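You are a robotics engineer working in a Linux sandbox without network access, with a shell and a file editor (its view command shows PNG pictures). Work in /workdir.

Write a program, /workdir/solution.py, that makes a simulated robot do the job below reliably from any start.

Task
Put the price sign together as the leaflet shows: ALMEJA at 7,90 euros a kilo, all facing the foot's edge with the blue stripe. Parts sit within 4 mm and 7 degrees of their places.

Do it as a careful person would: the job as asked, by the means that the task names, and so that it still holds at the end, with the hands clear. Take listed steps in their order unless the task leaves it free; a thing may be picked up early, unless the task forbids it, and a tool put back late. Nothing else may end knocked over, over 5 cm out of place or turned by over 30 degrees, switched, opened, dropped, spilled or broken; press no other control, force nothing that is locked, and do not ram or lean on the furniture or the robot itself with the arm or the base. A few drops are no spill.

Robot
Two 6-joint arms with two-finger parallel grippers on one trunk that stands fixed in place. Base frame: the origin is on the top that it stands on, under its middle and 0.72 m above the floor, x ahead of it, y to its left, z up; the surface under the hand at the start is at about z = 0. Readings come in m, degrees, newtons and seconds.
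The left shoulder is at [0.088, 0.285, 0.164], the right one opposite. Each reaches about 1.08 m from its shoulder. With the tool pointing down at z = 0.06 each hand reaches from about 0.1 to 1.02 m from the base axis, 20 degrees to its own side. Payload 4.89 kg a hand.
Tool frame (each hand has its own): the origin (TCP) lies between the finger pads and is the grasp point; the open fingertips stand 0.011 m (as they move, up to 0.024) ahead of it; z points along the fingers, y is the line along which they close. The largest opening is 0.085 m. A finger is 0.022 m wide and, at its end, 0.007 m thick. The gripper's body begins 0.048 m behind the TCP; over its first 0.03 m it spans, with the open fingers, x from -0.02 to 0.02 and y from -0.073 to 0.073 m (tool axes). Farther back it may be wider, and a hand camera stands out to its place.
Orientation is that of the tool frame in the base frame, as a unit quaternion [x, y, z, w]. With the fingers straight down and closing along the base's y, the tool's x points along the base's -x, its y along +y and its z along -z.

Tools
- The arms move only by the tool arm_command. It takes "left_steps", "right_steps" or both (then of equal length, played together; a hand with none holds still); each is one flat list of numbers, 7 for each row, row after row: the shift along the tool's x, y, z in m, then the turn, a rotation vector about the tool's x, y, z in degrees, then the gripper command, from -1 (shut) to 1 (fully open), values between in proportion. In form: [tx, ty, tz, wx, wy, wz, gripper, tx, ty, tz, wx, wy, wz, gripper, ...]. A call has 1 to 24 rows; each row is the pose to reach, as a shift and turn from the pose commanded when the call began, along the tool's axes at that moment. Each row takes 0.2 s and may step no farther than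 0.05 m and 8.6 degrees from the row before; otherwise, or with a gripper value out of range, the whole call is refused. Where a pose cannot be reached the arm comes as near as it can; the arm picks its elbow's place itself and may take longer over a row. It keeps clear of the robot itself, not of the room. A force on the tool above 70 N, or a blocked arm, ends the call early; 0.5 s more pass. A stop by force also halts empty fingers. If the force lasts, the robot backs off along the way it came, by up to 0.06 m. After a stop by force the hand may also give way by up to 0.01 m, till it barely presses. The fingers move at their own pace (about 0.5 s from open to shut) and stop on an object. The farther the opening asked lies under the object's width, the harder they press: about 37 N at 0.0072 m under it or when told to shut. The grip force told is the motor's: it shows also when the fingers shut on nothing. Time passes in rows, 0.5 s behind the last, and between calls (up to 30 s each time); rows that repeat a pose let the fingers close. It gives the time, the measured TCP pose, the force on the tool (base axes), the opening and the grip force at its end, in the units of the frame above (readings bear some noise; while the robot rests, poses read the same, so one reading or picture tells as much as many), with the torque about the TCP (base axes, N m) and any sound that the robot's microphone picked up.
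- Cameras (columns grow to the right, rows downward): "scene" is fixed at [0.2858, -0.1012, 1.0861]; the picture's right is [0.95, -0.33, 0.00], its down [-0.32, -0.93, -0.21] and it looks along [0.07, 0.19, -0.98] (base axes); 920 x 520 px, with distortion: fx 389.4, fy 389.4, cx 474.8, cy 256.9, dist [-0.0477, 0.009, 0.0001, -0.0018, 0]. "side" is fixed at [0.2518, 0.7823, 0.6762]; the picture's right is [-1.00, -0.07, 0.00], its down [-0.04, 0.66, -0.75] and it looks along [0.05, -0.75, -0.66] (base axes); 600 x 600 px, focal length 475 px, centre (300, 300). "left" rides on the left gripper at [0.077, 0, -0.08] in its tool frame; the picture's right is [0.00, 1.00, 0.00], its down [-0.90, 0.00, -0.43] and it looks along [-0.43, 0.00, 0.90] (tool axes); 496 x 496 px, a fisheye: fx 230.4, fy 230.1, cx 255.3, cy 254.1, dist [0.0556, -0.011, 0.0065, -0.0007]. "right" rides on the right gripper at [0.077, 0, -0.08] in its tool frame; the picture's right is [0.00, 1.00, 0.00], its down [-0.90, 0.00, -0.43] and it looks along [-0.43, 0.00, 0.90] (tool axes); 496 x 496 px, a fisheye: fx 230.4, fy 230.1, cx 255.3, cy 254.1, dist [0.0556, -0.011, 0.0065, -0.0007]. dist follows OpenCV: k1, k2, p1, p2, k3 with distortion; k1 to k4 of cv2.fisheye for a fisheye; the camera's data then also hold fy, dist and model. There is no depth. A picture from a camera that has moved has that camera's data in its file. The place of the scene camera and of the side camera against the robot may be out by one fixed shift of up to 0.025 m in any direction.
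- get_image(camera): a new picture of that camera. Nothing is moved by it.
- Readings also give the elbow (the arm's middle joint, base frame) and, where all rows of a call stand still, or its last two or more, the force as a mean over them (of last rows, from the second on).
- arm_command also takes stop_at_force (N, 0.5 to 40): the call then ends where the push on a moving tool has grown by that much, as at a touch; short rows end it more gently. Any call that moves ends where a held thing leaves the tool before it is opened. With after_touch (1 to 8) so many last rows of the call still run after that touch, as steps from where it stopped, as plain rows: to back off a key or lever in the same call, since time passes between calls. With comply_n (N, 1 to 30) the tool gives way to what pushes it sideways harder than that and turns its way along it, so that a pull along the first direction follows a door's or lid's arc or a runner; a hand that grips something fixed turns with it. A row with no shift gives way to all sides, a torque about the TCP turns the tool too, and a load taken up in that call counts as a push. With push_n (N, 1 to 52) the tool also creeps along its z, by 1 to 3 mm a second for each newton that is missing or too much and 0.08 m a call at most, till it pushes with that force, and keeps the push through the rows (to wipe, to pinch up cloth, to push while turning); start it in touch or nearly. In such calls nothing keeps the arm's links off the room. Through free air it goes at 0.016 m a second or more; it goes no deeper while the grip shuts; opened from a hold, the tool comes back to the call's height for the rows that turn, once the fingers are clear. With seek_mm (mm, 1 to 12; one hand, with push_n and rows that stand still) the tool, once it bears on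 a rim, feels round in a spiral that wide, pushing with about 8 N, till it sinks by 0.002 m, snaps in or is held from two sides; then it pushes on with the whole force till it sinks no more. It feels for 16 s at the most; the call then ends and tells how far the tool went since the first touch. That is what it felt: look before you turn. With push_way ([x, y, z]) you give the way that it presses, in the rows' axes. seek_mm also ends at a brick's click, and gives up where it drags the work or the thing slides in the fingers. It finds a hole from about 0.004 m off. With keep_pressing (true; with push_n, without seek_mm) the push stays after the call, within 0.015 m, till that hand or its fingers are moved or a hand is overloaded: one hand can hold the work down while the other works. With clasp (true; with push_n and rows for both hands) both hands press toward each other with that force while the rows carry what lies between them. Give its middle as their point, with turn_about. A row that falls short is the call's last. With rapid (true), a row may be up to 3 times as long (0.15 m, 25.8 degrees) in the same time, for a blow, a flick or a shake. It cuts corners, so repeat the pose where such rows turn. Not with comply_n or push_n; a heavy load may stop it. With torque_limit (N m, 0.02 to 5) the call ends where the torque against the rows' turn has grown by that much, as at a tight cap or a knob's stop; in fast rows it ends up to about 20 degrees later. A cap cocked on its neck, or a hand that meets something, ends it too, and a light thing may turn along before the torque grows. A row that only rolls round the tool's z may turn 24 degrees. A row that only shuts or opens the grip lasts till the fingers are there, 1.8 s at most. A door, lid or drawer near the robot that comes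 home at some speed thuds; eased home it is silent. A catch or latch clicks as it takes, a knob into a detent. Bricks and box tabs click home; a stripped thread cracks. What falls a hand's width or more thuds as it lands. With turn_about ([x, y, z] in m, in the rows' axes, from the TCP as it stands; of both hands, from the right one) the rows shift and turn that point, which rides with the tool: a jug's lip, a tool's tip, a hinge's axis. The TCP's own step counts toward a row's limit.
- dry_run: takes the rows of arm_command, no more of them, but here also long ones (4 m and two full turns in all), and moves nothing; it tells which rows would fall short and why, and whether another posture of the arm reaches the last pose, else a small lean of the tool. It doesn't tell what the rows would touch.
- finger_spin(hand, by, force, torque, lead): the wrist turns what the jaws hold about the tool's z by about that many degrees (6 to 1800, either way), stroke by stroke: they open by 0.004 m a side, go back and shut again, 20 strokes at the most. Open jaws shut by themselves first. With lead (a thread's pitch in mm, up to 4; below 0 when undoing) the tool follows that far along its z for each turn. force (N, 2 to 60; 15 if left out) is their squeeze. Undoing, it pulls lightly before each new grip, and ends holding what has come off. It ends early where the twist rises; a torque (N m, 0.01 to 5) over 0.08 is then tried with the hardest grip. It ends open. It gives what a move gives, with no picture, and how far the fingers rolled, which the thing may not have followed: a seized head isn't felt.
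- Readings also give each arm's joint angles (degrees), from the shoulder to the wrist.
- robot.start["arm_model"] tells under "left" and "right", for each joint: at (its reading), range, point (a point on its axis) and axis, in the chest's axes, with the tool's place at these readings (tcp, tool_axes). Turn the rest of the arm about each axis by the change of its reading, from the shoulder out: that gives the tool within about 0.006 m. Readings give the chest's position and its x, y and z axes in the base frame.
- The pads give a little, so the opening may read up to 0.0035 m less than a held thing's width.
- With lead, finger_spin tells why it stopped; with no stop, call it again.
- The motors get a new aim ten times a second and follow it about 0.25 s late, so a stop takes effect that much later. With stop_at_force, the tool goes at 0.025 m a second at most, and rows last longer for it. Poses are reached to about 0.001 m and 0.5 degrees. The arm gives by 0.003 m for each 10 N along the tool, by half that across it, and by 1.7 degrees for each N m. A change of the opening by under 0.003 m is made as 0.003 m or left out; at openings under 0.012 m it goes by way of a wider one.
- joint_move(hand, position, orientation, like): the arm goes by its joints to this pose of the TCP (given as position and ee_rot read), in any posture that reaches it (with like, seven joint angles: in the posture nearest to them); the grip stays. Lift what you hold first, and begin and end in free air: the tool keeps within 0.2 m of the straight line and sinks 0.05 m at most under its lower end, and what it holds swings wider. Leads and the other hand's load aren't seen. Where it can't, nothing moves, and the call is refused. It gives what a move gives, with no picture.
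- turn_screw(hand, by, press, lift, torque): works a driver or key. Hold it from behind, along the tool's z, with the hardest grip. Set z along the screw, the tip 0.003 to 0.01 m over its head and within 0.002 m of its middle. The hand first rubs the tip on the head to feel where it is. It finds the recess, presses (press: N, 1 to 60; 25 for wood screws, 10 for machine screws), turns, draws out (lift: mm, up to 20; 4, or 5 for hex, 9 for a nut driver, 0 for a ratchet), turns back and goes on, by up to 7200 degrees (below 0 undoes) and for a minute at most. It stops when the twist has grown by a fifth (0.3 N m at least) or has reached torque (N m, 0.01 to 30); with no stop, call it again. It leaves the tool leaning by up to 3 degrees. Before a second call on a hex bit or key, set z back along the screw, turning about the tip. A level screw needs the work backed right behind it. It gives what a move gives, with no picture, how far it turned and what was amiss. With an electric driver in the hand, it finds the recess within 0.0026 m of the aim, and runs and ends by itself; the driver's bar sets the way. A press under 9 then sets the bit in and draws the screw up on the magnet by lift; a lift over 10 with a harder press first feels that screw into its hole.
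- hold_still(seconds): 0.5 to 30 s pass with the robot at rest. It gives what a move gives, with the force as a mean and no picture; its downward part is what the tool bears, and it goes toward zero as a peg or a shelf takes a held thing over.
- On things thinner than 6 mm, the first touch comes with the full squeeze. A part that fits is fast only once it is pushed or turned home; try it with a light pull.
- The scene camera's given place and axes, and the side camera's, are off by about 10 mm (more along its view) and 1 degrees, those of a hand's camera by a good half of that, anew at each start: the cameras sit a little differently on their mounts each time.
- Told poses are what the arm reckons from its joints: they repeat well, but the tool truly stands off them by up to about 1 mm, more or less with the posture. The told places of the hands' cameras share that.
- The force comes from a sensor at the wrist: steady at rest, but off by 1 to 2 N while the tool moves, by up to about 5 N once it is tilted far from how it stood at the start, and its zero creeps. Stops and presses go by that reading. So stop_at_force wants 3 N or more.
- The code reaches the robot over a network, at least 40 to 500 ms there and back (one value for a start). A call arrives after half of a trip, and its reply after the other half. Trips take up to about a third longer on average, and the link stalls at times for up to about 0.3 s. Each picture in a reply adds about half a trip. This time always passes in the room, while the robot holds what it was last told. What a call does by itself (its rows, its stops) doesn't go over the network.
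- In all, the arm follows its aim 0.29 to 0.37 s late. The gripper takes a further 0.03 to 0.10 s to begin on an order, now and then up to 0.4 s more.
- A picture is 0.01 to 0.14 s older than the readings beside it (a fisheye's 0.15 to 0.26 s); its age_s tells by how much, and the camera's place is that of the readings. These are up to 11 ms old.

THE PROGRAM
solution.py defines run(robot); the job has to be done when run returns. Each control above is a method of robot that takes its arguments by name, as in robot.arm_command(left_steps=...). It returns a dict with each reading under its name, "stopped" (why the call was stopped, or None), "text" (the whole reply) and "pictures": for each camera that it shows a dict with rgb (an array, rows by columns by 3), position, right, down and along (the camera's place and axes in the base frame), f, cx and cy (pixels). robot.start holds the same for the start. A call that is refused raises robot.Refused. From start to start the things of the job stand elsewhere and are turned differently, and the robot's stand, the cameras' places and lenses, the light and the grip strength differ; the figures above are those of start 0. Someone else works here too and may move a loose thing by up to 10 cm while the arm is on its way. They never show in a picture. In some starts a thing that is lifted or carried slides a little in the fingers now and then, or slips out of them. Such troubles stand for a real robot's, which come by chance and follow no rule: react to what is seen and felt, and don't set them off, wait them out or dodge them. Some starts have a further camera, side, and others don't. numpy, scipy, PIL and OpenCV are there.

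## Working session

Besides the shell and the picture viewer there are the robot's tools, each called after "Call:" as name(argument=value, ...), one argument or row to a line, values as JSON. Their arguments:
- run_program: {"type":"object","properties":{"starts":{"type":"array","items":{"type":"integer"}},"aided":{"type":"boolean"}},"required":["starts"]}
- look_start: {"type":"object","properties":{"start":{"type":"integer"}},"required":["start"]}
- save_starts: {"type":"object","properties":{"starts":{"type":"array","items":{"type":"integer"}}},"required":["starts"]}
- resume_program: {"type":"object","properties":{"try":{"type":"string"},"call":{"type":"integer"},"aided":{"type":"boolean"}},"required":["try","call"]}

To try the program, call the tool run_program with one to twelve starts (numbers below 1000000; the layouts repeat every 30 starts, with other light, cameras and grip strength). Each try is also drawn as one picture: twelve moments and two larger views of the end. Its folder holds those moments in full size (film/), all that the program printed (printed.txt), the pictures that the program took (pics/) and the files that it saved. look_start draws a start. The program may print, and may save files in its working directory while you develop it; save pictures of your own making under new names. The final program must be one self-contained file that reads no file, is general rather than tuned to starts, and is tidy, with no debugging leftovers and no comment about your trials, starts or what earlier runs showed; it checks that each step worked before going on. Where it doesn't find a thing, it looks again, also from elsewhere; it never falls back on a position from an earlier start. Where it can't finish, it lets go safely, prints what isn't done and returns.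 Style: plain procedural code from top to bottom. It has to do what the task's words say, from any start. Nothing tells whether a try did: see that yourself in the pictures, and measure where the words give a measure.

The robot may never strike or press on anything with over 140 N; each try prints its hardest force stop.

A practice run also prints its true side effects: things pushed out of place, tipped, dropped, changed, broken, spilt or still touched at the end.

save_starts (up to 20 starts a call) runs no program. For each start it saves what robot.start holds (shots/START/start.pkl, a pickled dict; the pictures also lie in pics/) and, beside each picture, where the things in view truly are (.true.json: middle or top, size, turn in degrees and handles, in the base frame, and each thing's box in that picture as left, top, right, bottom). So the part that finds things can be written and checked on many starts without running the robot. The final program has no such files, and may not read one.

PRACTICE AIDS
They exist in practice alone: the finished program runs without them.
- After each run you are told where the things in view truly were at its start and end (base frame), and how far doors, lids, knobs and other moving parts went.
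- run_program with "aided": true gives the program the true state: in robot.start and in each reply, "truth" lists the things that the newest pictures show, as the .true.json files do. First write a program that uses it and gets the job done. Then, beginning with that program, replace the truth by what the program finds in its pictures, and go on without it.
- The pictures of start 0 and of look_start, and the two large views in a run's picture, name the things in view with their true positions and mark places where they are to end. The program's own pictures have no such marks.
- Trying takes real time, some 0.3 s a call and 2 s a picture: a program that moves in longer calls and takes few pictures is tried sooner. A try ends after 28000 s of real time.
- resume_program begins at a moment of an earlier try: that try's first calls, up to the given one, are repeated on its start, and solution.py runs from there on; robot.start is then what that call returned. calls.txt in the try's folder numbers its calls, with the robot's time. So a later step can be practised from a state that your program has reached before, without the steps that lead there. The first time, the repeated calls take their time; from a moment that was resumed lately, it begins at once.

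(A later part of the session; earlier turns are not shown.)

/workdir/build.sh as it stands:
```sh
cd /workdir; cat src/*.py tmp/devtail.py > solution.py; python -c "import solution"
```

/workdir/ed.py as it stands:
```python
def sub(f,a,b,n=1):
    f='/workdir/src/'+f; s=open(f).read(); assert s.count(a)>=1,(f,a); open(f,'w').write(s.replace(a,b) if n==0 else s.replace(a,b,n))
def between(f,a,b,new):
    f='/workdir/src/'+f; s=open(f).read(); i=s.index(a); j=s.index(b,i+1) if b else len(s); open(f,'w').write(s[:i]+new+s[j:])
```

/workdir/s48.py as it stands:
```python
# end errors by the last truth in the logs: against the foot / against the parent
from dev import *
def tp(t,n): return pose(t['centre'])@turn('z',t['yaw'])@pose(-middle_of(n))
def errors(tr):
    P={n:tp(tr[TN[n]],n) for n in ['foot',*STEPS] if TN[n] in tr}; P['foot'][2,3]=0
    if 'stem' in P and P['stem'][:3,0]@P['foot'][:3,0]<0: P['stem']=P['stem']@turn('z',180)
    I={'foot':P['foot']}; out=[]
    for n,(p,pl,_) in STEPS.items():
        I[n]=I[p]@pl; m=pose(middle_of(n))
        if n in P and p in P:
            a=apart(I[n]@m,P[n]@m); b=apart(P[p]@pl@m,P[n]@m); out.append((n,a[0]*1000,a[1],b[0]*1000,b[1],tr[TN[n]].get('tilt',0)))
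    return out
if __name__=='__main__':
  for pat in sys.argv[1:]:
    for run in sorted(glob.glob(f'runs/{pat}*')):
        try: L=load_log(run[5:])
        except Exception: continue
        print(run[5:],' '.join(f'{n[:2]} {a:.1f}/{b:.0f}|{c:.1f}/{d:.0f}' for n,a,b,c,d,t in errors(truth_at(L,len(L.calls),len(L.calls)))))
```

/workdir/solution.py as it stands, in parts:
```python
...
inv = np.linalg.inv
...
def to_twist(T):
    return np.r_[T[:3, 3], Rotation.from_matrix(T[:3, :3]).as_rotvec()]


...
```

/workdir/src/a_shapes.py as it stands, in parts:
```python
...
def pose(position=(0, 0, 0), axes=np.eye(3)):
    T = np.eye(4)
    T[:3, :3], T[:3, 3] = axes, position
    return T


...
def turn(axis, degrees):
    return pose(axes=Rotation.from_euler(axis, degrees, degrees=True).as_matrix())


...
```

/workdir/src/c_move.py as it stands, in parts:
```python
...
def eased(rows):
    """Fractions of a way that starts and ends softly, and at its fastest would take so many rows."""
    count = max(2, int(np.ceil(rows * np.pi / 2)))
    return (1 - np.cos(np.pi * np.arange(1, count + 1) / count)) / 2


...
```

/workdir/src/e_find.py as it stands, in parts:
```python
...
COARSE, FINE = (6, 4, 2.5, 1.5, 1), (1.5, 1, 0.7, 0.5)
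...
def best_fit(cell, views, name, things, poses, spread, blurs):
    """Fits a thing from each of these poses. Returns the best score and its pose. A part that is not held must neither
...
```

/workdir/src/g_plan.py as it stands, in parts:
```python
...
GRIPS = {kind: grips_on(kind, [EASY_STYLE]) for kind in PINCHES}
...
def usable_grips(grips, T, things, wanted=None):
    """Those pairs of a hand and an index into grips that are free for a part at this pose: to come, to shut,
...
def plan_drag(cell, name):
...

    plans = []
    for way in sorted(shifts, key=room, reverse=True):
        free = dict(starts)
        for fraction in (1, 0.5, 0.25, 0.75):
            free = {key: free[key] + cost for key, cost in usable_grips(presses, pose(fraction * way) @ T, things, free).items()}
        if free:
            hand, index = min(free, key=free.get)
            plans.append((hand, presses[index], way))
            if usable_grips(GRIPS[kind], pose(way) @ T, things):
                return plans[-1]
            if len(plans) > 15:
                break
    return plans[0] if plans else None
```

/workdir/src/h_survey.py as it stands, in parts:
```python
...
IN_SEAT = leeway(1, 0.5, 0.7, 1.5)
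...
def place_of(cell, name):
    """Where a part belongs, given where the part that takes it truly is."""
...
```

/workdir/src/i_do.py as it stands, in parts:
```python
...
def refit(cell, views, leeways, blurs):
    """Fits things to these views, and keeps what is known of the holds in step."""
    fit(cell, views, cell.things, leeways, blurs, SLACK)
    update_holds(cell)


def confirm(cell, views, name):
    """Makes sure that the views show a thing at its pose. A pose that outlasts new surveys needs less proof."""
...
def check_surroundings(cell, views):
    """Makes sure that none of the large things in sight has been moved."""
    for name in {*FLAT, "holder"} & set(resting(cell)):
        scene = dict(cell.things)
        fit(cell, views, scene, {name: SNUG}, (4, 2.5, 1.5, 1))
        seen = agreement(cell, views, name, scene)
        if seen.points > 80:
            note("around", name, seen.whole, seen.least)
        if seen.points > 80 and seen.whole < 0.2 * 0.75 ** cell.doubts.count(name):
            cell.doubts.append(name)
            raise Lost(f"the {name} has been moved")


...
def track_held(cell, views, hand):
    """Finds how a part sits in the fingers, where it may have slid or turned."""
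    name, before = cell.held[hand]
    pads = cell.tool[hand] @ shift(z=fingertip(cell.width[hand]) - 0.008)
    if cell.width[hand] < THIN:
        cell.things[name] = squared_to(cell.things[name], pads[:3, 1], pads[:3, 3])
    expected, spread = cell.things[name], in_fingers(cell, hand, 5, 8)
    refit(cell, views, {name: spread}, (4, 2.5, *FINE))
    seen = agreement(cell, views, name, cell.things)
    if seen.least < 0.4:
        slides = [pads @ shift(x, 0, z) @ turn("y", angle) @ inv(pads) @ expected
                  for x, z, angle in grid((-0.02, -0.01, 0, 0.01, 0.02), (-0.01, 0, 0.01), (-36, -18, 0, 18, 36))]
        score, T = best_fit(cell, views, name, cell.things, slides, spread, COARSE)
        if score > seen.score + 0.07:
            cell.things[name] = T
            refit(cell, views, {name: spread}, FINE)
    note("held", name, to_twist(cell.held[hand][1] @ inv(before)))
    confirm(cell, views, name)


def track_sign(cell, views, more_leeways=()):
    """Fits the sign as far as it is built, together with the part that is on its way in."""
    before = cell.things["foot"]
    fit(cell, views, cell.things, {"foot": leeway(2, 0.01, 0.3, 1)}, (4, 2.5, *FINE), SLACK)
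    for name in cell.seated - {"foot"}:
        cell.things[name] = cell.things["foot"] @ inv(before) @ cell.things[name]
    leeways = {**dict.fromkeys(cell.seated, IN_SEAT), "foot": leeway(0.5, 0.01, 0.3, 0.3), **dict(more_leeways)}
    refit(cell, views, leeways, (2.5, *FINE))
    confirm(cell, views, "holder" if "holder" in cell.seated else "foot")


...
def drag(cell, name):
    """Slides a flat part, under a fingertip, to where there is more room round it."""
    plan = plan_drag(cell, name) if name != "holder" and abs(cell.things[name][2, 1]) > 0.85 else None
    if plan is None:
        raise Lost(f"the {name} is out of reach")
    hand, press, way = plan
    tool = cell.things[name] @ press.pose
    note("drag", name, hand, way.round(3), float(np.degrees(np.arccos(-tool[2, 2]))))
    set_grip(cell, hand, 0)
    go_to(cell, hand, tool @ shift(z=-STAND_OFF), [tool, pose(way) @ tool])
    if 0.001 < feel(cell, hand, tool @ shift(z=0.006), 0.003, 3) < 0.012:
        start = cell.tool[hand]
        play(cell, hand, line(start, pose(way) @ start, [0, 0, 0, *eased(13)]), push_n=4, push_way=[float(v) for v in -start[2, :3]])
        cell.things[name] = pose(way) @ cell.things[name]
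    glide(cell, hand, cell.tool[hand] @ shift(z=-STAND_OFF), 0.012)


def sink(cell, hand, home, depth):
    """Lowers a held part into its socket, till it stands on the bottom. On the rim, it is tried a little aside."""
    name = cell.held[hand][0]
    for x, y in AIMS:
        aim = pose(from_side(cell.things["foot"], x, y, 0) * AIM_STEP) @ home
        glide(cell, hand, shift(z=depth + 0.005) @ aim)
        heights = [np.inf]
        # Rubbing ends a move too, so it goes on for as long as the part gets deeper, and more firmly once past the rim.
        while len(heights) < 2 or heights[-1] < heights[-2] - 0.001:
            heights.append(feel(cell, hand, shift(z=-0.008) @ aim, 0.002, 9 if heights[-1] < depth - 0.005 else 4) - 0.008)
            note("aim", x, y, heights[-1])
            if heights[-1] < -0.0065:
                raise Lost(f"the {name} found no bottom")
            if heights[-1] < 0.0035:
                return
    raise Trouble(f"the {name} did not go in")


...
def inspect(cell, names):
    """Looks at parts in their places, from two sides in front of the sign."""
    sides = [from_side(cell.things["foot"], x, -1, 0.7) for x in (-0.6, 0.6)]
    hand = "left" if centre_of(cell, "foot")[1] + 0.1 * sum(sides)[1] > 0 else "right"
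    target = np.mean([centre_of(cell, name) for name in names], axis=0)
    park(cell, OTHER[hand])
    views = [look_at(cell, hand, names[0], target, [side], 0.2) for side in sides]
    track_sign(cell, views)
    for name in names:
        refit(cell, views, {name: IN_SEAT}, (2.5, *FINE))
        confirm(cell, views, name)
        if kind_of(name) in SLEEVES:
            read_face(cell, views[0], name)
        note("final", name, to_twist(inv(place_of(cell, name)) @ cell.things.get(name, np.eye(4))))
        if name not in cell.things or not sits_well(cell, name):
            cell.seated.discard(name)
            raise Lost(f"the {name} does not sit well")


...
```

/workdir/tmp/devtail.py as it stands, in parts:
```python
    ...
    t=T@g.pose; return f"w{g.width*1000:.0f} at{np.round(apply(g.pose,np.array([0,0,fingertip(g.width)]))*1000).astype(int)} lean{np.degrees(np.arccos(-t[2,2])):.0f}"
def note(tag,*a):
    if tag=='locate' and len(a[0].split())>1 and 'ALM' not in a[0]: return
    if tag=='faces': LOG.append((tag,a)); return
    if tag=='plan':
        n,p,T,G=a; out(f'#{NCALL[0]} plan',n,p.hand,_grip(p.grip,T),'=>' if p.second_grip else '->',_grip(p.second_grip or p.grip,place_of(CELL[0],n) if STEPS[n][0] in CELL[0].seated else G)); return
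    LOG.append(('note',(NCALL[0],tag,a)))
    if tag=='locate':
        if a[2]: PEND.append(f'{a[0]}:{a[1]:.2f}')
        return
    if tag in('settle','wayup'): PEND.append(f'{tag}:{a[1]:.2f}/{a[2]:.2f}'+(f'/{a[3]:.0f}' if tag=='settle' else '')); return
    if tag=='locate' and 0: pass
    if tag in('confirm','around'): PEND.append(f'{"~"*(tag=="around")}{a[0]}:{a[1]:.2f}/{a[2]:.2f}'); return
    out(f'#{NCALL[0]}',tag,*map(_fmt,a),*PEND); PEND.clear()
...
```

```bash
cd /workdir; export OMP_NUM_THREADS=1; cat > e1.py <<'E'
from ed import *
sub('g_plan.py','''            plans.append((hand, presses[index], way))
            if usable_grips(GRIPS[kind], pose(way) @ T, things):
                return plans[-1]
            if len(plans) > 15:
                break
    return plans[0] if plans else None
''','''            grips_there = len(usable_grips(GRIPS[kind], pose(way) @ T, things))
            plans.append((grips_there, hand, presses[index], way))
            if grips_there > 11 or len(plans) > 30:
                break
    return max(plans, key=lambda plan: plan[0])[1:] if plans else None
''')
sub('i_do.py','''leeways = {**dict.fromkeys(cell.seated, IN_SEAT), "foot"''','''leeways = {**dict.fromkeys(cell.seated & {"stem", "holder"}, IN_SEAT), "foot"''')
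sub('i_do.py','''        refit(cell, views, {name: IN_SEAT}, (2.5, *FINE))
        confirm(cell, views, name)
        if kind_of''','''        poses = [cell.things[name]] + [place_of(cell, name) @ turn("x", lean) for lean in (0, -10, 10)]
        cell.things[name] = best_fit(cell, views, name, cell.things, poses, IN_SEAT, (2.5, *FINE))[1]
        confirm(cell, views, name)
        if kind_of''')
sub('i_do.py','''[0, 0, 0, *eased(13)]), push_n=4, push_way=[float(v) for v in -start[2, :3]])
''','''[0, 0, 0, *eased(13)]),
             push_n=4, push_way=[float(v) for v in -start[2, :3]], stop_at_force=25)
''')
E
python e1.py; sh build.sh; cat s42.py; (python s42.py 0 1 2 3 4 5 > tmp/a.txt 2>&1 & python s42.py 6 7 8 9 10 11 12 > tmp/b.txt 2>&1; wait); cat tmp/a.txt tmp/b.txt | cut -c1-200
```

```text
# re-run survey + planning on the hard landings
from s38 import *
from s32 import d
import dev
N=[]
def nt(tag,*a):
    if tag=='locate' and a[0]==name and a[2]: N.append('%.2f'%a[1])
dev.note=nt; dev.look_over_table=lambda cell:None
ALL=CASES+[('013_start6',153,'ALMEJA plate'),('007_11',0,'ALMEJA plate'),('016_start17',438,'ALMEJA plate'),('016_start16',220,'7 tile'),('016_start17',122,'stem')]
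def case(run,n,nm):
    global name; name=nm; N.clear()
    if run[:3]=='007':
        cell,views,tr=load_survey(int(run[4:])); cell.overview=views; survey(cell)
        for k in ('stem','holder'): cell.things[k]=place_of(cell,k)
        cell.seated|={'stem','holder'}; return cell,tr
    L=load_log(run); cell=state_at(L,n); tr={}; cell.calibrated=True
    for c in L.calls:
        if c['truth'] and n<c['n']<n+25: tr.update({t['name']:t for t in c['truth']})
    cell.seated|={k for k in STEPS if k in cell.things and k!=name and STEPS[k][0] in cell.things and cell.things[k][2,3]>0.005 and apart(cell.things[k],place_of(cell,k))[0]<0.006}|{'stem','holder'}
    if name!='foot': cell.things.pop(name,None)
    survey(cell)
    if name not in cell.things: search(cell,name)
    return cell,tr
if __name__=='__main__':
  for i in map(int,sys.argv[1:]):
    run,n,nm=ALL[i]; t0=time.time(); cell,tr=case(run,n,nm); t=tr[TN[nm]]
    if nm not in cell.things: print(i,run,nm,'NOT FOUND',N); continue
    print(i,run,nm,N,'err',((centre_of(cell,nm)-t['centre'])*1000).round(),'%.0fs'%(time.time()-t0),end=' ')
    pickle.dump((cell.things,cell.seated),open(f'tmp/case{i}.pkl','wb'))
    if nm!='foot':
        t0=time.time(); p=plan_carry(cell,nm,[place_of(cell,nm)])
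        if p: print('plan',p.hand,d(p.grip),'=>',d(p.second_grip),end=' ')
        else:
            p=plan_drag(cell,nm); print('drag',p and (p[0],d(p[1]),p[2].round(3)),end=' ')
            if p:
                cell.things[nm]=pose(p[2])@cell.things[nm]; p=plan_carry(cell,nm,[place_of(cell,nm)]); print('then',p and (p.hand,d(p.grip)),end=' ')
    print('%.0fs'%(time.time()-t0),flush=True)
0 014_start9 9 tile ['0.17', '0.48'] err [-1.  1.  0.] 27s drag ('right', 'w0/0 at[ 3.3  6.9 29.2] dir[ 0.5  -0.71 -0.5 ] c0.0', array([ 0.085, -0.03 ,  0.   ])) then ('right', 'w41/53 at[ 0.  -1.2 22
1 014_start12 7 tile ['0.23', '0.56'] err [ 0. -0. -2.] 16s drag ('left', 'w0/0 at[ 0.   3.5 32.5] dir[ 0. -1.  0.] c0.0', array([0.002, 0.12 , 0.   ])) then ('left', 'w41/53 at[ 0.   1.2 22. ] dir[ 0
2 014_start12 0 tile ['0.50', '0.54'] err [171. -69.  11.] 16s drag ('left', 'w0/0 at[ 0.   3.5 32.5] dir[ 0. -1.  0.] c0.0', array([0.001, 0.12 , 0.   ])) then ('left', 'w41/53 at[ 0.  -1.2 22. ] dir
3 014_start14 ALMEJA plate ['0.19', '0.25', '0.73'] err [ 1. -1.  2.] 11s drag ('right', 'w0/0 at[ 0.   7.2 31.5] dir[ 0.   -0.91  0.42] c0.0', array([ 0.007, -0.12 , -0.   ])) then ('right', 'w46/58 
4 014_start14 9 tile NOT FOUND ['0.18', '0.30']
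5 014_start9 ALMEJA plate ['0.30', '0.44', '0.65'] err [-1.  1.  1.] 11s plan right w6/18 at[ 0.  0. 25.] dir[ 0.26  0.   -0.97] c0.2 => None 3s
6 014_start14 foot ['0.65'] err [ 1. -1. -1.] 1s 1s
7 014_start9 0 tile ['0.63'] err [-0.  1.  0.] 17s drag ('left', 'w0/0 at[-3.1  5.3 29.4] dir[-0.3  -0.91 -0.3 ] c0.0', array([-0.031, -0.051,  0.   ])) then ('right', 'w41/53 at[ 0.  -1.2 38. ] dir[ 
8 013_start6 ALMEJA plate ['0.18', '0.20', '0.87'] err [-2. -1.  1.] 11s drag ('right', 'w0/0 at[-0.  -7.2 31.5] dir[0.   0.91 0.42] c0.0', array([-0.01,  0.12,  0.  ])) then ('right', 'w46/58 at[ 0. 
9 007_11 ALMEJA plate ['0.18', '0.24', '0.84'] err [-2.  0.  2.] 39s drag ('right', 'w0/0 at[-0.  -5.3 27.4] dir[0.   0.91 0.42] c0.0', array([ 0.003, -0.09 ,  0.   ])) then ('right', 'w46/58 at[ 0.  
10 016_start17 ALMEJA plate ['0.19', '0.18', '0.91'] err [-2. -0.  2.] 12s drag ('right', 'w0/0 at[-0.  -7.2 31.5] dir[0.   0.91 0.42] c0.0', array([ 0.01 , -0.059,  0.   ])) then ('right', 'w46/58 at
11 016_start16 7 tile ['0.38', '0.42'] err [-1. -4. -6.] 17s plan left w6/18 at[ 0.  0. 44.] dir[ 0.  0. -1.] c0.2 => None 2s
12 016_start17 stem ['0.53', '0.65'] err [-3. -1.  0.] 7s plan right w24/36 at[ 0.   1.5 52.5] dir[ 0. -1.  0.] c1.4 => w12/24 at[ 0.  0. 85.] dir[ 0.  0. -1.] c0.4 3s
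```

```bash
cd /workdir; export OMP_NUM_THREADS=1; cat > e1.py <<'E'
from ed import *
sub('i_do.py','''        if seen.points > 80:
            note("around", name, seen.whole, seen.least)
''','''        note("around", name, seen.whole, seen.least, seen.points)
''')
sub('i_do.py','name, before = cell.held[hand]\n','name = cell.held[hand][0]\n')
sub('i_do.py','''    note("held", name, to_twist(cell.held[hand][1] @ inv(before)))
''','''    note("held", name, to_twist(inv(expected) @ cell.things[name]))
''')
E
python e1.py
sed -i "s/^def note(tag,\*a):/def note(tag,*a):\n    if tag=='around' and a[3]<=80: return/" tmp/devtail.py
cat > final.sh <<'E'
cd /workdir; cat src/*.py | grep -v '^ *note(' > solution.py; python -c "import solution"; grep -n "note" solution.py
E
sh final.sh; python -m pyflakes solution.py 2>&1 | head; sh build.sh; cp -r src bak/src_021
```

```text
python3.13: No module named pyflakes
```

Call:
run_program(
  starts=[41,32,33,35,36,37],
  aided=true,
)

```text
start 41: the program ran to its end; ended at 848 s after 327 calls; force stops 0; side effects: none; picture: runs/022_start41/film.png
truly, at the start (base frame, m): sign foot middle [0.395, -0.057, 0.02], turned -51.0 degrees; sign stem middle [0.218, -0.138, 0.006], turned -90.0 degrees; tile holder middle [0.33, -0.359, 0.034], turned -103.0 degrees; clam name plate middle [0.468, -0.282, 0.019], turned -88.0 degrees; seven tile middle [0.243, 0.119, 0.044], turned -85.0 degrees; nine tile middle [0.328, 0.127, 0.044], turned -85.0 degrees; zero tile middle [0.151, 0.185, 0.044], turned -85.0 degrees; kilo tile middle [0.236, 0.192, 0.044], turned -85.0 degrees; mussel name plate middle [0.421, -0.27, 0.018], turned -88.0 degrees; plate block middle [0.389, -0.293, 0.02], turned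 -88.0 degrees; leaflet middle [0.611, -0.032, 0.133], turned -90.0 degrees; two tile middle [0.321, 0.2, 0.044], turned -85.0 degrees; tile block middle [0.24, 0.156, 0.011], turned -85.0 degrees
truly, at the end (base frame, m): sign foot middle [0.395, -0.057, 0.02], turned -51.0 degrees; sign stem middle [0.401, -0.052, 0.065], turned -51.0 degrees; tile holder middle [0.396, -0.057, 0.136], turned -51.0 degrees; clam name plate middle [0.382, -0.067, 0.146], turned -51.0 degrees; seven tile middle [0.366, 0.007, 0.199], turned -52.0 degrees; nine tile middle [0.395, -0.029, 0.199], turned -51.0 degrees; zero tile middle [0.423, -0.064, 0.199], turned -51.0 degrees; kilo tile middle [0.451, -0.098, 0.199], turned -51.0 degrees; mussel name plate middle [0.418, -0.27, 0.019], turned -89.0 degrees; plate block middle [0.39, -0.293, 0.02], turned -88.0 degrees; two tile middle [0.321, 0.2, 0.044], turned -85.0 degrees
there was no good grip on the ALMEJA plate.
there is no free way for the left hand.
The sign is put together.
cpu 132 pics 96 calls 327

start 32: the program ran to its end; ended at 763 s after 275 calls; force stops 0; side effects: none; picture: runs/022_start32/film.png
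truly, at the start (base frame, m): sign foot middle [0.203, -0.052, 0.02], turned -33.0 degrees; sign stem middle [0.396, -0.074, 0.006], turned -115.0 degrees; tile holder middle [0.245, -0.303, 0.036], turned -93.0 degrees; clam name plate middle [0.378, -0.352, 0.033], turned -93.0 degrees; seven tile middle [0.377, 0.131, 0.044], turned -95.0 degrees; nine tile middle [0.462, 0.124, 0.044], turned -95.0 degrees; zero tile middle [0.299, 0.212, 0.044], turned -95.0 degrees; kilo tile middle [0.383, 0.205, 0.044], turned -95.0 degrees; leaflet middle [0.594, -0.14, 0.133], turned -91.0 degrees; two tile middle [0.468, 0.198, 0.044], turned -95.0 degrees; mussel name plate middle [0.297, -0.348, 0.033], turned -93.0 degrees; plate block middle [0.283, -0.347, 0.02], turned -93.0 degrees; tile block middle [0.38, 0.168, 0.011], turned -95.0 degrees; four tile middle [0.292, 0.139, 0.044], turned -95.0 degrees
truly, at the end (base frame, m): sign foot middle [0.203, -0.052, 0.02], turned -33.0 degrees; sign stem middle [0.208, -0.045, 0.065], turned 147.0 degrees; tile holder middle [0.204, -0.051, 0.136], turned -33.0 degrees; clam name plate middle [0.194, -0.065, 0.146], turned -33.0 degrees; seven tile middle [0.157, 0.0, 0.199], turned -33.0 degrees; nine tile middle [0.194, -0.025, 0.199], turned -33.0 degrees; zero tile middle [0.232, -0.049, 0.199], turned -33.0 degrees; kilo tile middle [0.27, -0.074, 0.199], turned -33.0 degrees; mussel name plate middle [0.297, -0.348, 0.033], turned -93.0 degrees; two tile middle [0.47, 0.198, 0.044], turned -95.0 degrees; leaflet middle [0.594, -0.14, 0.133], turned -91.0 degrees; plate block middle [0.283, -0.347, 0.02], turned -93.0 degrees; tile block middle [0.382, 0.168, 0.011], turned -95.0 degrees
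The sign is put together.
cpu 101 pics 78 calls 275

start 33: the program ran to its end; ended at 774 s after 262 calls; force stops 0; side effects: none; picture: runs/022_start33/film.png
truly, at the start (base frame, m): sign foot middle [0.251, 0.035, 0.02], turned -151.0 degrees; sign stem middle [0.259, -0.093, 0.006], turned -94.0 degrees; tile holder middle [0.056, -0.231, 0.017], turned -92.0 degrees; clam name plate middle [0.377, -0.287, 0.033], turned -101.0 degrees; seven tile middle [0.361, 0.212, 0.044], turned -98.0 degrees; nine tile middle [0.445, 0.2, 0.044], turned -98.0 degrees; zero tile middle [0.287, 0.296, 0.044], turned -98.0 degrees; kilo tile middle [0.371, 0.285, 0.044], turned -98.0 degrees; two tile middle [0.455, 0.274, 0.044], turned -98.0 degrees; leaflet middle [0.618, -0.03, 0.133], turned -88.0 degrees; tile block middle [0.366, 0.248, 0.011], turned -98.0 degrees; four tile middle [0.277, 0.223, 0.044], turned -98.0 degrees; mussel name plate middle [0.293, -0.271, 0.033], turned -101.0 degrees
truly, at the end (base frame, m): sign foot middle [0.251, 0.035, 0.02], turned -151.0 degrees; sign stem middle [0.254, 0.029, 0.065], turned 29.0 degrees; tile holder middle [0.251, 0.035, 0.136], turned -151.0 degrees; clam name plate middle [0.243, 0.049, 0.146], turned -151.0 degrees; seven tile middle [0.318, 0.053, 0.199], turned -151.0 degrees; nine tile middle [0.279, 0.031, 0.199], turned -151.0 degrees; zero tile middle [0.239, 0.009, 0.199], turned -150.0 degrees; kilo tile middle [0.201, -0.013, 0.199], turned -150.0 degrees; two tile middle [0.455, 0.274, 0.044], turned -98.0 degrees; mussel name plate middle [0.294, -0.271, 0.033], turned -101.0 degrees; tile block middle [0.366, 0.248, 0.011], turned -98.0 degrees; four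 tile middle [0.277, 0.223, 0.044], turned -98.0 degrees; plate block middle [0.284, -0.269, 0.02], turned -101.0 degrees
The sign is put together.
cpu 87 pics 75 calls 262

start 35: the program ran to its end; ended at 716 s after 267 calls; force stops 0; side effects: none; picture: runs/022_start35/film.png
truly, at the start (base frame, m): sign foot middle [0.395, -0.076, 0.02], turned -99.0 degrees; sign stem middle [0.249, -0.036, 0.006], turned -69.0 degrees; tile holder middle [0.215, -0.122, 0.043], turned 22.0 degrees; clam name plate middle [0.435, -0.326, 0.033], turned -92.0 degrees; seven tile middle [0.319, 0.082, 0.044], turned -88.0 degrees; nine tile middle [0.404, 0.085, 0.044], turned -88.0 degrees; zero tile middle [0.232, 0.153, 0.044], turned -88.0 degrees; kilo tile middle [0.317, 0.156, 0.044], turned -88.0 degrees; leaflet middle [0.579, 0.02, 0.133], turned -90.0 degrees; two tile middle [0.402, 0.159, 0.044], turned -88.0 degrees; mussel name plate middle [0.35, -0.323, 0.033], turned -92.0 degrees; tile block middle [0.318, 0.119, 0.011], turned -88.0 degrees; plate block middle [0.34, -0.322, 0.02], turned -92.0 degrees; four tile middle [0.234, 0.079, 0.044], turned -88.0 degrees
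truly, at the end (base frame, m): sign foot middle [0.395, -0.076, 0.02], turned -99.0 degrees; sign stem middle [0.402, -0.077, 0.065], turned -99.0 degrees; tile holder middle [0.395, -0.076, 0.136], turned -100.0 degrees; clam name plate middle [0.378, -0.073, 0.146], turned -100.0 degrees; seven tile middle [0.423, -0.012, 0.199], turned -100.0 degrees; nine tile middle [0.415, -0.056, 0.199], turned -100.0 degrees; zero tile middle [0.408, -0.101, 0.199], turned -99.0 degrees; kilo tile middle [0.4, -0.145, 0.199], turned -100.0 degrees; mussel name plate middle [0.351, -0.323, 0.033], turned -92.0 degrees; plate block middle [0.341, -0.322, 0.02], turned -92.0 degrees; two tile middle [0.403, 0.159, 0.044], turned -88.0 degrees
The sign is put together.
cpu 104 pics 75 calls 267

start 36: the program ran to its end; ended at 718 s after 274 calls; force stops 0; side effects: none; picture: runs/022_start36/film.png
truly, at the start (base frame, m): sign foot middle [0.298, 0.056, 0.02], turned 16.0 degrees; sign stem middle [0.394, -0.1, 0.006], turned -103.0 degrees; tile holder middle [0.145, -0.233, 0.043], turned -75.0 degrees; clam name plate middle [0.441, -0.286, 0.033], turned -99.0 degrees; seven tile middle [0.367, 0.231, 0.044], turned -94.0 degrees; nine tile middle [0.452, 0.225, 0.044], turned -94.0 degrees; zero tile middle [0.288, 0.31, 0.044], turned -94.0 degrees; kilo tile middle [0.373, 0.304, 0.044], turned -94.0 degrees; leaflet middle [0.608, 0.093, 0.133], turned -89.0 degrees; two tile middle [0.457, 0.298, 0.044], turned -94.0 degrees; tile block middle [0.37, 0.267, 0.011], turned -94.0 degrees; mussel name plate middle [0.357, -0.272, 0.033], turned -99.0 degrees; plate block middle [0.347, -0.271, 0.02], turned -99.0 degrees; four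 tile middle [0.283, 0.236, 0.044], turned -94.0 degrees
truly, at the end (base frame, m): sign foot middle [0.298, 0.056, 0.02], turned 16.0 degrees; sign stem middle [0.296, 0.064, 0.065], turned -164.0 degrees; tile holder middle [0.298, 0.057, 0.136], turned 16.0 degrees; clam name plate middle [0.302, 0.041, 0.146], turned 16.0 degrees; seven tile middle [0.228, 0.055, 0.199], turned 16.0 degrees; nine tile middle [0.272, 0.067, 0.199], turned 16.0 degrees; zero tile middle [0.315, 0.079, 0.199], turned 16.0 degrees; kilo tile middle [0.359, 0.092, 0.199], turned 16.0 degrees; two tile middle [0.459, 0.299, 0.044], turned -94.0 degrees; mussel name plate middle [0.357, -0.272, 0.033], turned -99.0 degrees; tile block middle [0.372, 0.267, 0.011], turned -94.0 degrees; plate block middle [0.347, -0.271, 0.02], turned -99.0 degrees; four tile middle [0.284, 0.236, 0.044], turned -94.0 degrees; leaflet middle [0.608, 0.093, 0.133], turned -89.0 degrees
the stem slipped out of the right hand.
the kg tile has slid in the fingers.
The sign is put together.
cpu 112 pics 84 calls 274

start 37: the program ran to its end; ended at 1175 s after 405 calls; force stops 0; side effects: none; picture: runs/022_start37/film.png
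truly, at the start (base frame, m): sign foot middle [0.251, 0.056, 0.02], turned -164.0 degrees; sign stem middle [0.423, -0.01, 0.006], turned -105.0 degrees; tile holder middle [0.235, -0.312, 0.024], turned 88.0 degrees; clam name plate middle [0.52, -0.261, 0.033], turned -89.0 degrees; seven tile middle [0.385, 0.221, 0.044], turned -87.0 degrees; nine tile middle [0.47, 0.226, 0.044], turned -87.0 degrees; zero tile middle [0.296, 0.29, 0.044], turned -87.0 degrees; kilo tile middle [0.381, 0.295, 0.044], turned -87.0 degrees; two tile middle [0.466, 0.3, 0.044], turned -87.0 degrees; leaflet middle [0.629, 0.07, 0.133], turned -90.0 degrees; tile block middle [0.383, 0.258, 0.011], turned -87.0 degrees; four tile middle [0.3, 0.216, 0.044], turned -87.0 degrees; mussel name plate middle [0.435, -0.263, 0.033], turned -89.0 degrees; plate block middle [0.425, -0.263, 0.02], turned -89.0 degrees
truly, at the end (base frame, m): sign foot middle [0.251, 0.056, 0.02], turned -164.0 degrees; sign stem middle [0.253, 0.049, 0.065], turned 16.0 degrees; tile holder middle [0.251, 0.056, 0.136], turned -164.0 degrees; clam name plate middle [0.246, 0.072, 0.146], turned -164.0 degrees; seven tile middle [0.32, 0.058, 0.199], turned -164.0 degrees; nine tile middle [0.278, 0.045, 0.199], turned -164.0 degrees; zero tile middle [0.234, 0.033, 0.199], turned -165.0 degrees; kilo tile middle [0.191, 0.021, 0.199], turned -164.0 degrees; two tile middle [0.467, 0.3, 0.044], turned -87.0 degrees; mussel name plate middle [0.429, -0.263, 0.033], turned -89.0 degrees; plate block middle [0.421, -0.264, 0.02], turned -89.0 degrees; tile block middle [0.385, 0.258, 0.011], turned -87.0 degrees; four tile middle [0.302, 0.216, 0.044], turned -87.0 degrees
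the stem slipped out of the left hand.
the ALMEJA plate slipped out of the right hand.
the 7 tile slipped out of the left hand.
the kg tile slipped out of the left hand.
The sign is put together.
cpu 197 pics 115 calls 405
```

```bash
cd /workdir; export OMP_NUM_THREADS=1; python s48.py 022; grep -h -B3 "no free way" runs/022_start41/notes.txt | cut -c1-200; grep -h "STOP\|drag" runs/022_start*/notes.txt | cut -c1-120
```

```text
022_start32 st 1.4/0|1.4/0 ho 1.4/0|0.5/0 AL 1.3/0|0.8/0 7  2.0/0|0.8/0 9  1.2/0|0.6/0 0  1.7/0|0.6/0 kg 1.6/0|0.6/0
022_start33 st 0.8/0|0.8/0 ho 0.0/0|0.8/0 AL 0.9/0|0.9/0 7  0.5/0|0.5/0 9  0.6/0|0.6/0 0  0.8/1|0.8/1 kg 1.3/1|1.3/1
022_start35 st 0.6/0|0.6/0 ho 0.0/1|0.6/1 AL 0.4/1|0.3/0 7  1.1/1|0.7/0 9  0.6/1|1.0/0 0  0.5/0|0.7/1 kg 1.1/1|0.7/0
022_start36 st 1.1/0|1.1/0 ho 1.0/0|0.5/0 AL 1.5/0|0.8/0 7  1.7/0|0.9/0 9  1.3/0|0.6/0 0  0.9/0|0.6/0 kg 1.6/0|0.9/0
022_start37 st 0.5/0|0.5/0 ho 0.0/0|0.5/0 AL 0.5/0|0.5/0 7  0.9/0|0.9/0 9  1.5/0|1.5/0 0  0.9/1|0.9/1 kg 0.7/0|0.7/0
022_start41 st 0.7/0|0.7/0 ho 1.0/0|0.9/0 AL 0.7/0|1.1/0 7  1.3/1|1.3/1 9  1.3/0|0.5/0 0  1.0/0|0.5/0 kg 1.2/0|1.2/0
#245 plan 0 tile right w6 at[ 0  0 44] lean15 -> w6 at[ 0  0 44] lean15
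#253 closed 0 tile 0.0005954 0.0059 0.006 0 tile:0.43/0.42 ~tile block:0.71/0.67
#255 TROUBLE
Trying again: there is no free way for the left hand.
#42 STOP stopped in row 11 (right hand): the held thing left the tool; the comm
#47 STOP stopped in row 14 (left hand): the held thing left the tool; the comma
#152 STOP stopped in row 17 (right hand): the held thing left the tool; the comm
#215 STOP stopped in row 6 (left hand): the held thing left the tool; the comman
#331 STOP stopped in row 15 (left hand): the held thing left the tool; the comma
#118 drag ALMEJA plate right [ 0.003 -0.09  -0.   ] 9.374
```

Call:
run_program(
  starts=[39,42,44,45,46,47,55],
  aided=true,
)

```text
start 39: the program ran to its end; ended at 1049 s after 404 calls; force stops 0; side effects: none; picture: runs/023_start39/film.png
truly, at the start (base frame, m): sign foot middle [0.283, 0.049, 0.02], turned 74.0 degrees; sign stem middle [0.357, -0.087, 0.006], turned -92.0 degrees; tile holder middle [0.113, -0.156, 0.026], turned 82.0 degrees; clam name plate middle [0.348, -0.256, 0.033], turned -97.0 degrees; seven tile middle [0.372, 0.232, 0.044], turned -111.0 degrees; nine tile middle [0.452, 0.202, 0.044], turned -111.0 degrees; zero tile middle [0.319, 0.332, 0.044], turned -111.0 degrees; kilo tile middle [0.399, 0.302, 0.044], turned -111.0 degrees; leaflet middle [0.629, 0.07, 0.133], turned -90.0 degrees; two tile middle [0.478, 0.271, 0.044], turned -111.0 degrees; tile block middle [0.386, 0.267, 0.011], turned -111.0 degrees; four tile middle [0.293, 0.263, 0.044], turned -111.0 degrees; mussel name plate middle [0.263, -0.245, 0.033], turned -97.0 degrees; plate block middle [0.253, -0.243, 0.02], turned -97.0 degrees
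truly, at the end (base frame, m): sign foot middle [0.283, 0.049, 0.02], turned 74.0 degrees; sign stem middle [0.276, 0.051, 0.065], turned 73.0 degrees; tile holder middle [0.283, 0.049, 0.136], turned 73.0 degrees; clam name plate middle [0.299, 0.043, 0.146], turned 73.0 degrees; seven tile middle [0.248, -0.011, 0.199], turned 73.0 degrees; nine tile middle [0.26, 0.032, 0.199], turned 73.0 degrees; zero tile middle [0.273, 0.075, 0.199], turned 73.0 degrees; kilo tile middle [0.286, 0.118, 0.199], turned 73.0 degrees; two tile middle [0.479, 0.271, 0.044], turned -111.0 degrees; tile block middle [0.386, 0.267, 0.011], turned -111.0 degrees; four tile middle [0.294, 0.263, 0.044], turned -111.0 degrees; mussel name plate middle [0.264, -0.245, 0.033], turned -97.0 degrees
the stem slipped out of the right hand.
the ALMEJA plate slipped out of the right hand.
the ALMEJA plate slipped out of the right hand.
the 0 tile slipped out of the left hand.
The sign is put together.
cpu 153 pics 118 calls 404

start 42: the program ran to its end; ended at 676 s after 244 calls; force stops 0; side effects: none; picture: runs/023_start42/film.png
truly, at the start (base frame, m): sign foot middle [0.305, 0.048, 0.02], turned 42.0 degrees; sign stem middle [0.296, -0.086, 0.006], turned -89.0 degrees; tile holder middle [0.252, -0.343, 0.053], turned -135.0 degrees; clam name plate middle [0.437, -0.222, 0.033], turned -79.0 degrees; seven tile middle [0.309, 0.208, 0.044], turned -86.0 degrees; nine tile middle [0.394, 0.214, 0.044], turned -86.0 degrees; zero tile middle [0.219, 0.276, 0.044], turned -86.0 degrees; kilo tile middle [0.304, 0.282, 0.044], turned -86.0 degrees; mussel name plate middle [0.353, -0.239, 0.033], turned -79.0 degrees; leaflet middle [0.598, 0.115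, 0.133], turned -86.0 degrees; plate block middle [0.344, -0.241, 0.02], turned -79.0 degrees; two tile middle [0.389, 0.288, 0.044], turned -86.0 degrees
truly, at the end (base frame, m): sign foot middle [0.305, 0.048, 0.02], turned 42.0 degrees; sign stem middle [0.3, 0.054, 0.065], turned 42.0 degrees; tile holder middle [0.306, 0.048, 0.136], turned 42.0 degrees; clam name plate middle [0.317, 0.036, 0.146], turned 42.0 degrees; seven tile middle [0.244, 0.016, 0.199], turned 42.0 degrees; nine tile middle [0.278, 0.046, 0.199], turned 42.0 degrees; zero tile middle [0.311, 0.076, 0.199], turned 42.0 degrees; kilo tile middle [0.344, 0.106, 0.199], turned 42.0 degrees; two tile middle [0.39, 0.288, 0.044], turned -86.0 degrees; mussel name plate middle [0.353, -0.239, 0.033], turned -79.0 degrees; plate block middle [0.344, -0.241, 0.02], turned -79.0 degrees; leaflet middle [0.598, 0.115, 0.133], turned -86.0 degrees; tile block middle [0.307, 0.245, 0.011], turned -86.0 degrees
The sign is put together.
cpu 92 pics 72 calls 244

start 44: the program ran to its end; ended at 642 s after 259 calls; force stops 0; side effects: none; picture: runs/023_start44/film.png
truly, at the start (base frame, m): sign foot middle [0.442, 0.015, 0.02], turned -95.0 degrees; sign stem middle [0.289, -0.056, 0.006], turned -100.0 degrees; tile holder middle [0.224, -0.305, 0.055], turned -103.0 degrees; clam name plate middle [0.438, -0.249, 0.033], turned -88.0 degrees; seven tile middle [0.265, 0.213, 0.044], turned -69.0 degrees; nine tile middle [0.345, 0.243, 0.044], turned -69.0 degrees; zero tile middle [0.16, 0.252, 0.044], turned -69.0 degrees; kilo tile middle [0.239, 0.282, 0.044], turned -69.0 degrees; leaflet middle [0.627, 0.063, 0.133], turned -90.0 degrees; mussel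 name plate middle [0.353, -0.253, 0.033], turned -88.0 degrees; plate block middle [0.343, -0.253, 0.02], turned -88.0 degrees; two tile middle [0.319, 0.312, 0.044], turned -69.0 degrees
truly, at the end (base frame, m): sign foot middle [0.442, 0.015, 0.02], turned -95.0 degrees; sign stem middle [0.449, 0.014, 0.065], turned 85.0 degrees; tile holder middle [0.442, 0.015, 0.136], turned -94.0 degrees; clam name plate middle [0.426, 0.016, 0.146], turned -94.0 degrees; seven tile middle [0.464, 0.08, 0.199], turned -94.0 degrees; nine tile middle [0.461, 0.035, 0.199], turned -94.0 degrees; zero tile middle [0.457, -0.009, 0.199], turned -94.0 degrees; kilo tile middle [0.454, -0.054, 0.199], turned -94.0 degrees; two tile middle [0.32, 0.313, 0.044], turned -69.0 degrees; mussel name plate middle [0.353, -0.253, 0.033], turned -88.0 degrees; plate block middle [0.343, -0.253, 0.02], turned -88.0 degrees
The sign is put together.
cpu 97 pics 72 calls 259

start 45: the program ran to its end; ended at 635 s after 242 calls; force stops 0; side effects: none; picture: runs/023_start45/film.png
truly, at the start (base frame, m): sign foot middle [0.338, 0.072, 0.02], turned -12.0 degrees; sign stem middle [0.421, -0.09, 0.006], turned -121.0 degrees; tile holder middle [0.125, -0.149, 0.043], turned 121.0 degrees; clam name plate middle [0.35, -0.28, 0.033], turned -98.0 degrees; seven tile middle [0.373, 0.239, 0.044], turned -70.0 degrees; nine tile middle [0.453, 0.268, 0.044], turned -70.0 degrees; zero tile middle [0.268, 0.28, 0.044], turned -70.0 degrees; kilo tile middle [0.348, 0.309, 0.044], turned -70.0 degrees; leaflet middle [0.616, 0.029, 0.133], turned -91.0 degrees; two tile middle [0.428, 0.337, 0.044], turned -70.0 degrees; tile block middle [0.361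, 0.274, 0.011], turned -70.0 degrees
truly, at the end (base frame, m): sign foot middle [0.338, 0.072, 0.02], turned -12.0 degrees; sign stem middle [0.339, 0.079, 0.065], turned 168.0 degrees; tile holder middle [0.338, 0.072, 0.136], turned -13.0 degrees; clam name plate middle [0.334, 0.056, 0.146], turned -13.0 degrees; seven tile middle [0.276, 0.103, 0.199], turned -13.0 degrees; nine tile middle [0.32, 0.094, 0.199], turned -13.0 degrees; zero tile middle [0.363, 0.084, 0.199], turned -13.0 degrees; kilo tile middle [0.408, 0.074, 0.199], turned -13.0 degrees; two tile middle [0.429, 0.338, 0.044], turned -70.0 degrees; tile block middle [0.362, 0.274, 0.011], turned -70.0 degrees; mussel name plate middle [0.264, -0.268, 0.033], turned -98.0 degrees; four tile middle [0.294, 0.211, 0.044], turned -70.0 degrees; plate block middle [0.254, -0.267, 0.02], turned -98.0 degrees
The sign is put together.
cpu 85 pics 73 calls 242

start 46: the program ran to its end; ended at 588 s after 241 calls; force stops 0; side effects: none; picture: runs/023_start46/film.png
truly, at the start (base frame, m): sign foot middle [0.344, 0.002, 0.02], turned -146.0 degrees; sign stem middle [0.294, -0.154, 0.006], turned -81.0 degrees; tile holder middle [0.145, -0.255, 0.043], turned -76.0 degrees; clam name plate middle [0.406, -0.367, 0.033], turned -106.0 degrees; seven tile middle [0.291, 0.165, 0.044], turned -98.0 degrees; nine tile middle [0.375, 0.153, 0.044], turned -98.0 degrees; zero tile middle [0.217, 0.251, 0.044], turned -98.0 degrees; kilo tile middle [0.302, 0.239, 0.044], turned -98.0 degrees; leaflet middle [0.593, 0.084, 0.133], turned -90.0 degrees; two tile middle [0.386, 0.226, 0.044], turned -98.0 degrees; mussel name plate middle [0.324, -0.344, 0.033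], turned -106.0 degrees; plate block middle [0.315, -0.341, 0.02], turned -106.0 degrees; tile block middle [0.296, 0.202, 0.011], turned -98.0 degrees; four tile middle [0.207, 0.177, 0.044], turned -98.0 degrees
truly, at the end (base frame, m): sign foot middle [0.344, 0.002, 0.02], turned -146.0 degrees; sign stem middle [0.349, -0.004, 0.065], turned 34.0 degrees; tile holder middle [0.345, 0.002, 0.136], turned -146.0 degrees; clam name plate middle [0.336, 0.016, 0.146], turned -146.0 degrees; seven tile middle [0.41, 0.025, 0.199], turned -146.0 degrees; nine tile middle [0.373, 0.0, 0.199], turned -146.0 degrees; zero tile middle [0.335, -0.025, 0.199], turned -146.0 degrees; kilo tile middle [0.298, -0.05, 0.199], turned -146.0 degrees; mussel name plate middle [0.323, -0.343, 0.033], turned -106.0 degrees; two tile middle [0.388, 0.226, 0.044], turned -98.0 degrees; plate block middle [0.314, -0.341, 0.02], turned -106.0 degrees; leaflet middle [0.593, 0.084, 0.133], turned -90.0 degrees
The sign is put together.
cpu 84 pics 73 calls 241

start 47: the program ran to its end; ended at 793 s after 295 calls; force stops 0; side effects: none; picture: runs/023_start47/film.png
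truly, at the start (base frame, m): sign foot middle [0.292, 0.038, 0.02], turned 169.0 degrees; sign stem middle [0.341, -0.072, 0.006], turned -87.0 degrees; tile holder middle [0.114, -0.185, 0.043], turned -94.0 degrees; clam name plate middle [0.352, -0.285, 0.033], turned -98.0 degrees; seven tile middle [0.38, 0.163, 0.044], turned -88.0 degrees; nine tile middle [0.465, 0.166, 0.044], turned -88.0 degrees; zero tile middle [0.293, 0.234, 0.044], turned -88.0 degrees; kilo tile middle [0.378, 0.237, 0.044], turned -88.0 degrees; two tile middle [0.463, 0.24, 0.044], turned -88.0 degrees; leaflet middle [0.615, 0.057, 0.133], turned -88.0 degrees; mussel name plate middle [0.268, -0.273, 0.033], turned -98.0 degrees; tile block middle [0.379, 0.2, 0.011], turned -88.0 degrees; four tile middle [0.295, 0.16, 0.044], turned -88.0 degrees; plate block middle [0.258, -0.271, 0.02], turned -98.0 degrees
truly, at the end (base frame, m): sign foot middle [0.292, 0.038, 0.02], turned 169.0 degrees; sign stem middle [0.29, 0.03, 0.065], turned -11.0 degrees; tile holder middle [0.291, 0.038, 0.136], turned 169.0 degrees; clam name plate middle [0.295, 0.054, 0.146], turned 169.0 degrees; seven tile middle [0.354, 0.008, 0.199], turned 169.0 degrees; nine tile middle [0.31, 0.017, 0.199], turned 169.0 degrees; zero tile middle [0.266, 0.025, 0.199], turned 168.0 degrees; kilo tile middle [0.222, 0.034, 0.199], turned 168.0 degrees; two tile middle [0.464, 0.241, 0.044], turned -88.0 degrees; mussel name plate middle [0.268, -0.273, 0.033], turned -98.0 degrees; tile block middle [0.38, 0.2, 0.011], turned -87.0 degrees; plate block middle [0.258, -0.271, 0.02], turned -98.0 degrees
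the holder has been moved.
The sign is put together.
cpu 108 pics 87 calls 295

start 55: the program ran to its end; ended at 1817 s after 608 calls; force stops 0; side effects: none; picture: runs/023_start55/film.png
truly, at the start (base frame, m): sign foot middle [0.244, -0.151, 0.02], turned 5.0 degrees; sign stem middle [0.298, -0.265, 0.006], turned -93.0 degrees; tile holder middle [0.212, -0.645, 0.026], turned 136.0 degrees; clam name plate middle [0.379, -0.444, 0.033], turned -62.0 degrees; seven tile middle [0.328, 0.033, 0.044], turned -102.0 degrees; nine tile middle [0.411, 0.015, 0.044], turned -102.0 degrees; zero tile middle [0.261, 0.124, 0.044], turned -102.0 degrees; kilo tile middle [0.344, 0.105, 0.044], turned -102.0 degrees; leaflet middle [0.581, -0.16, 0.133], turned -91.0 degrees; two tile middle [0.427, 0.087, 0.044], turned -102.0 degrees; mussel name plate middle [0.304, -0.484, 0.033], turned -62.0 degrees; plate block middle [0.295, -0.489, 0.02], turned -62.0 degrees; tile block middle [0.336, 0.069, 0.011], turned -102.0 degrees; four tile middle [0.245, 0.051, 0.044], turned -102.0 degrees
truly, at the end (base frame, m): sign foot middle [0.244, -0.151, 0.02], turned 5.0 degrees; sign stem middle [0.244, -0.144, 0.065], turned 5.0 degrees; tile holder middle [0.244, -0.151, 0.136], turned 5.0 degrees; clam name plate middle [0.246, -0.168, 0.146], turned 5.0 degrees; seven tile middle [0.176, -0.141, 0.199], turned 6.0 degrees; nine tile middle [0.22, -0.136, 0.199], turned 5.0 degrees; zero tile middle [0.265, -0.132, 0.199], turned 5.0 degrees; kilo tile middle [0.31, -0.128, 0.199], turned 5.0 degrees; mussel name plate middle [0.304, -0.484, 0.033], turned -62.0 degrees; leaflet middle [0.581, -0.16, 0.133], turned -91.0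 degrees; plate block middle [0.295, -0.489, 0.02], turned -62.0 degrees
the ALMEJA plate has slid in the fingers.
the 9 tile slipped out of the right hand.
the 9 tile is not where it should be.
the 9 tile is the other way up.
the 9 tile slipped out of the right hand.
the 9 tile is not where it should be.
the 9 tile is not where it should be.
the 9 tile is out of reach.
the right hand did not get the 9 tile.
the 9 tile is not where it should be.
the 9 tile has to wait till the other tiles have made room.
there was no good grip on the 9 tile.
there was no good grip on the 9 tile.
The sign is put together.
cpu 316 pics 186 calls 608
```

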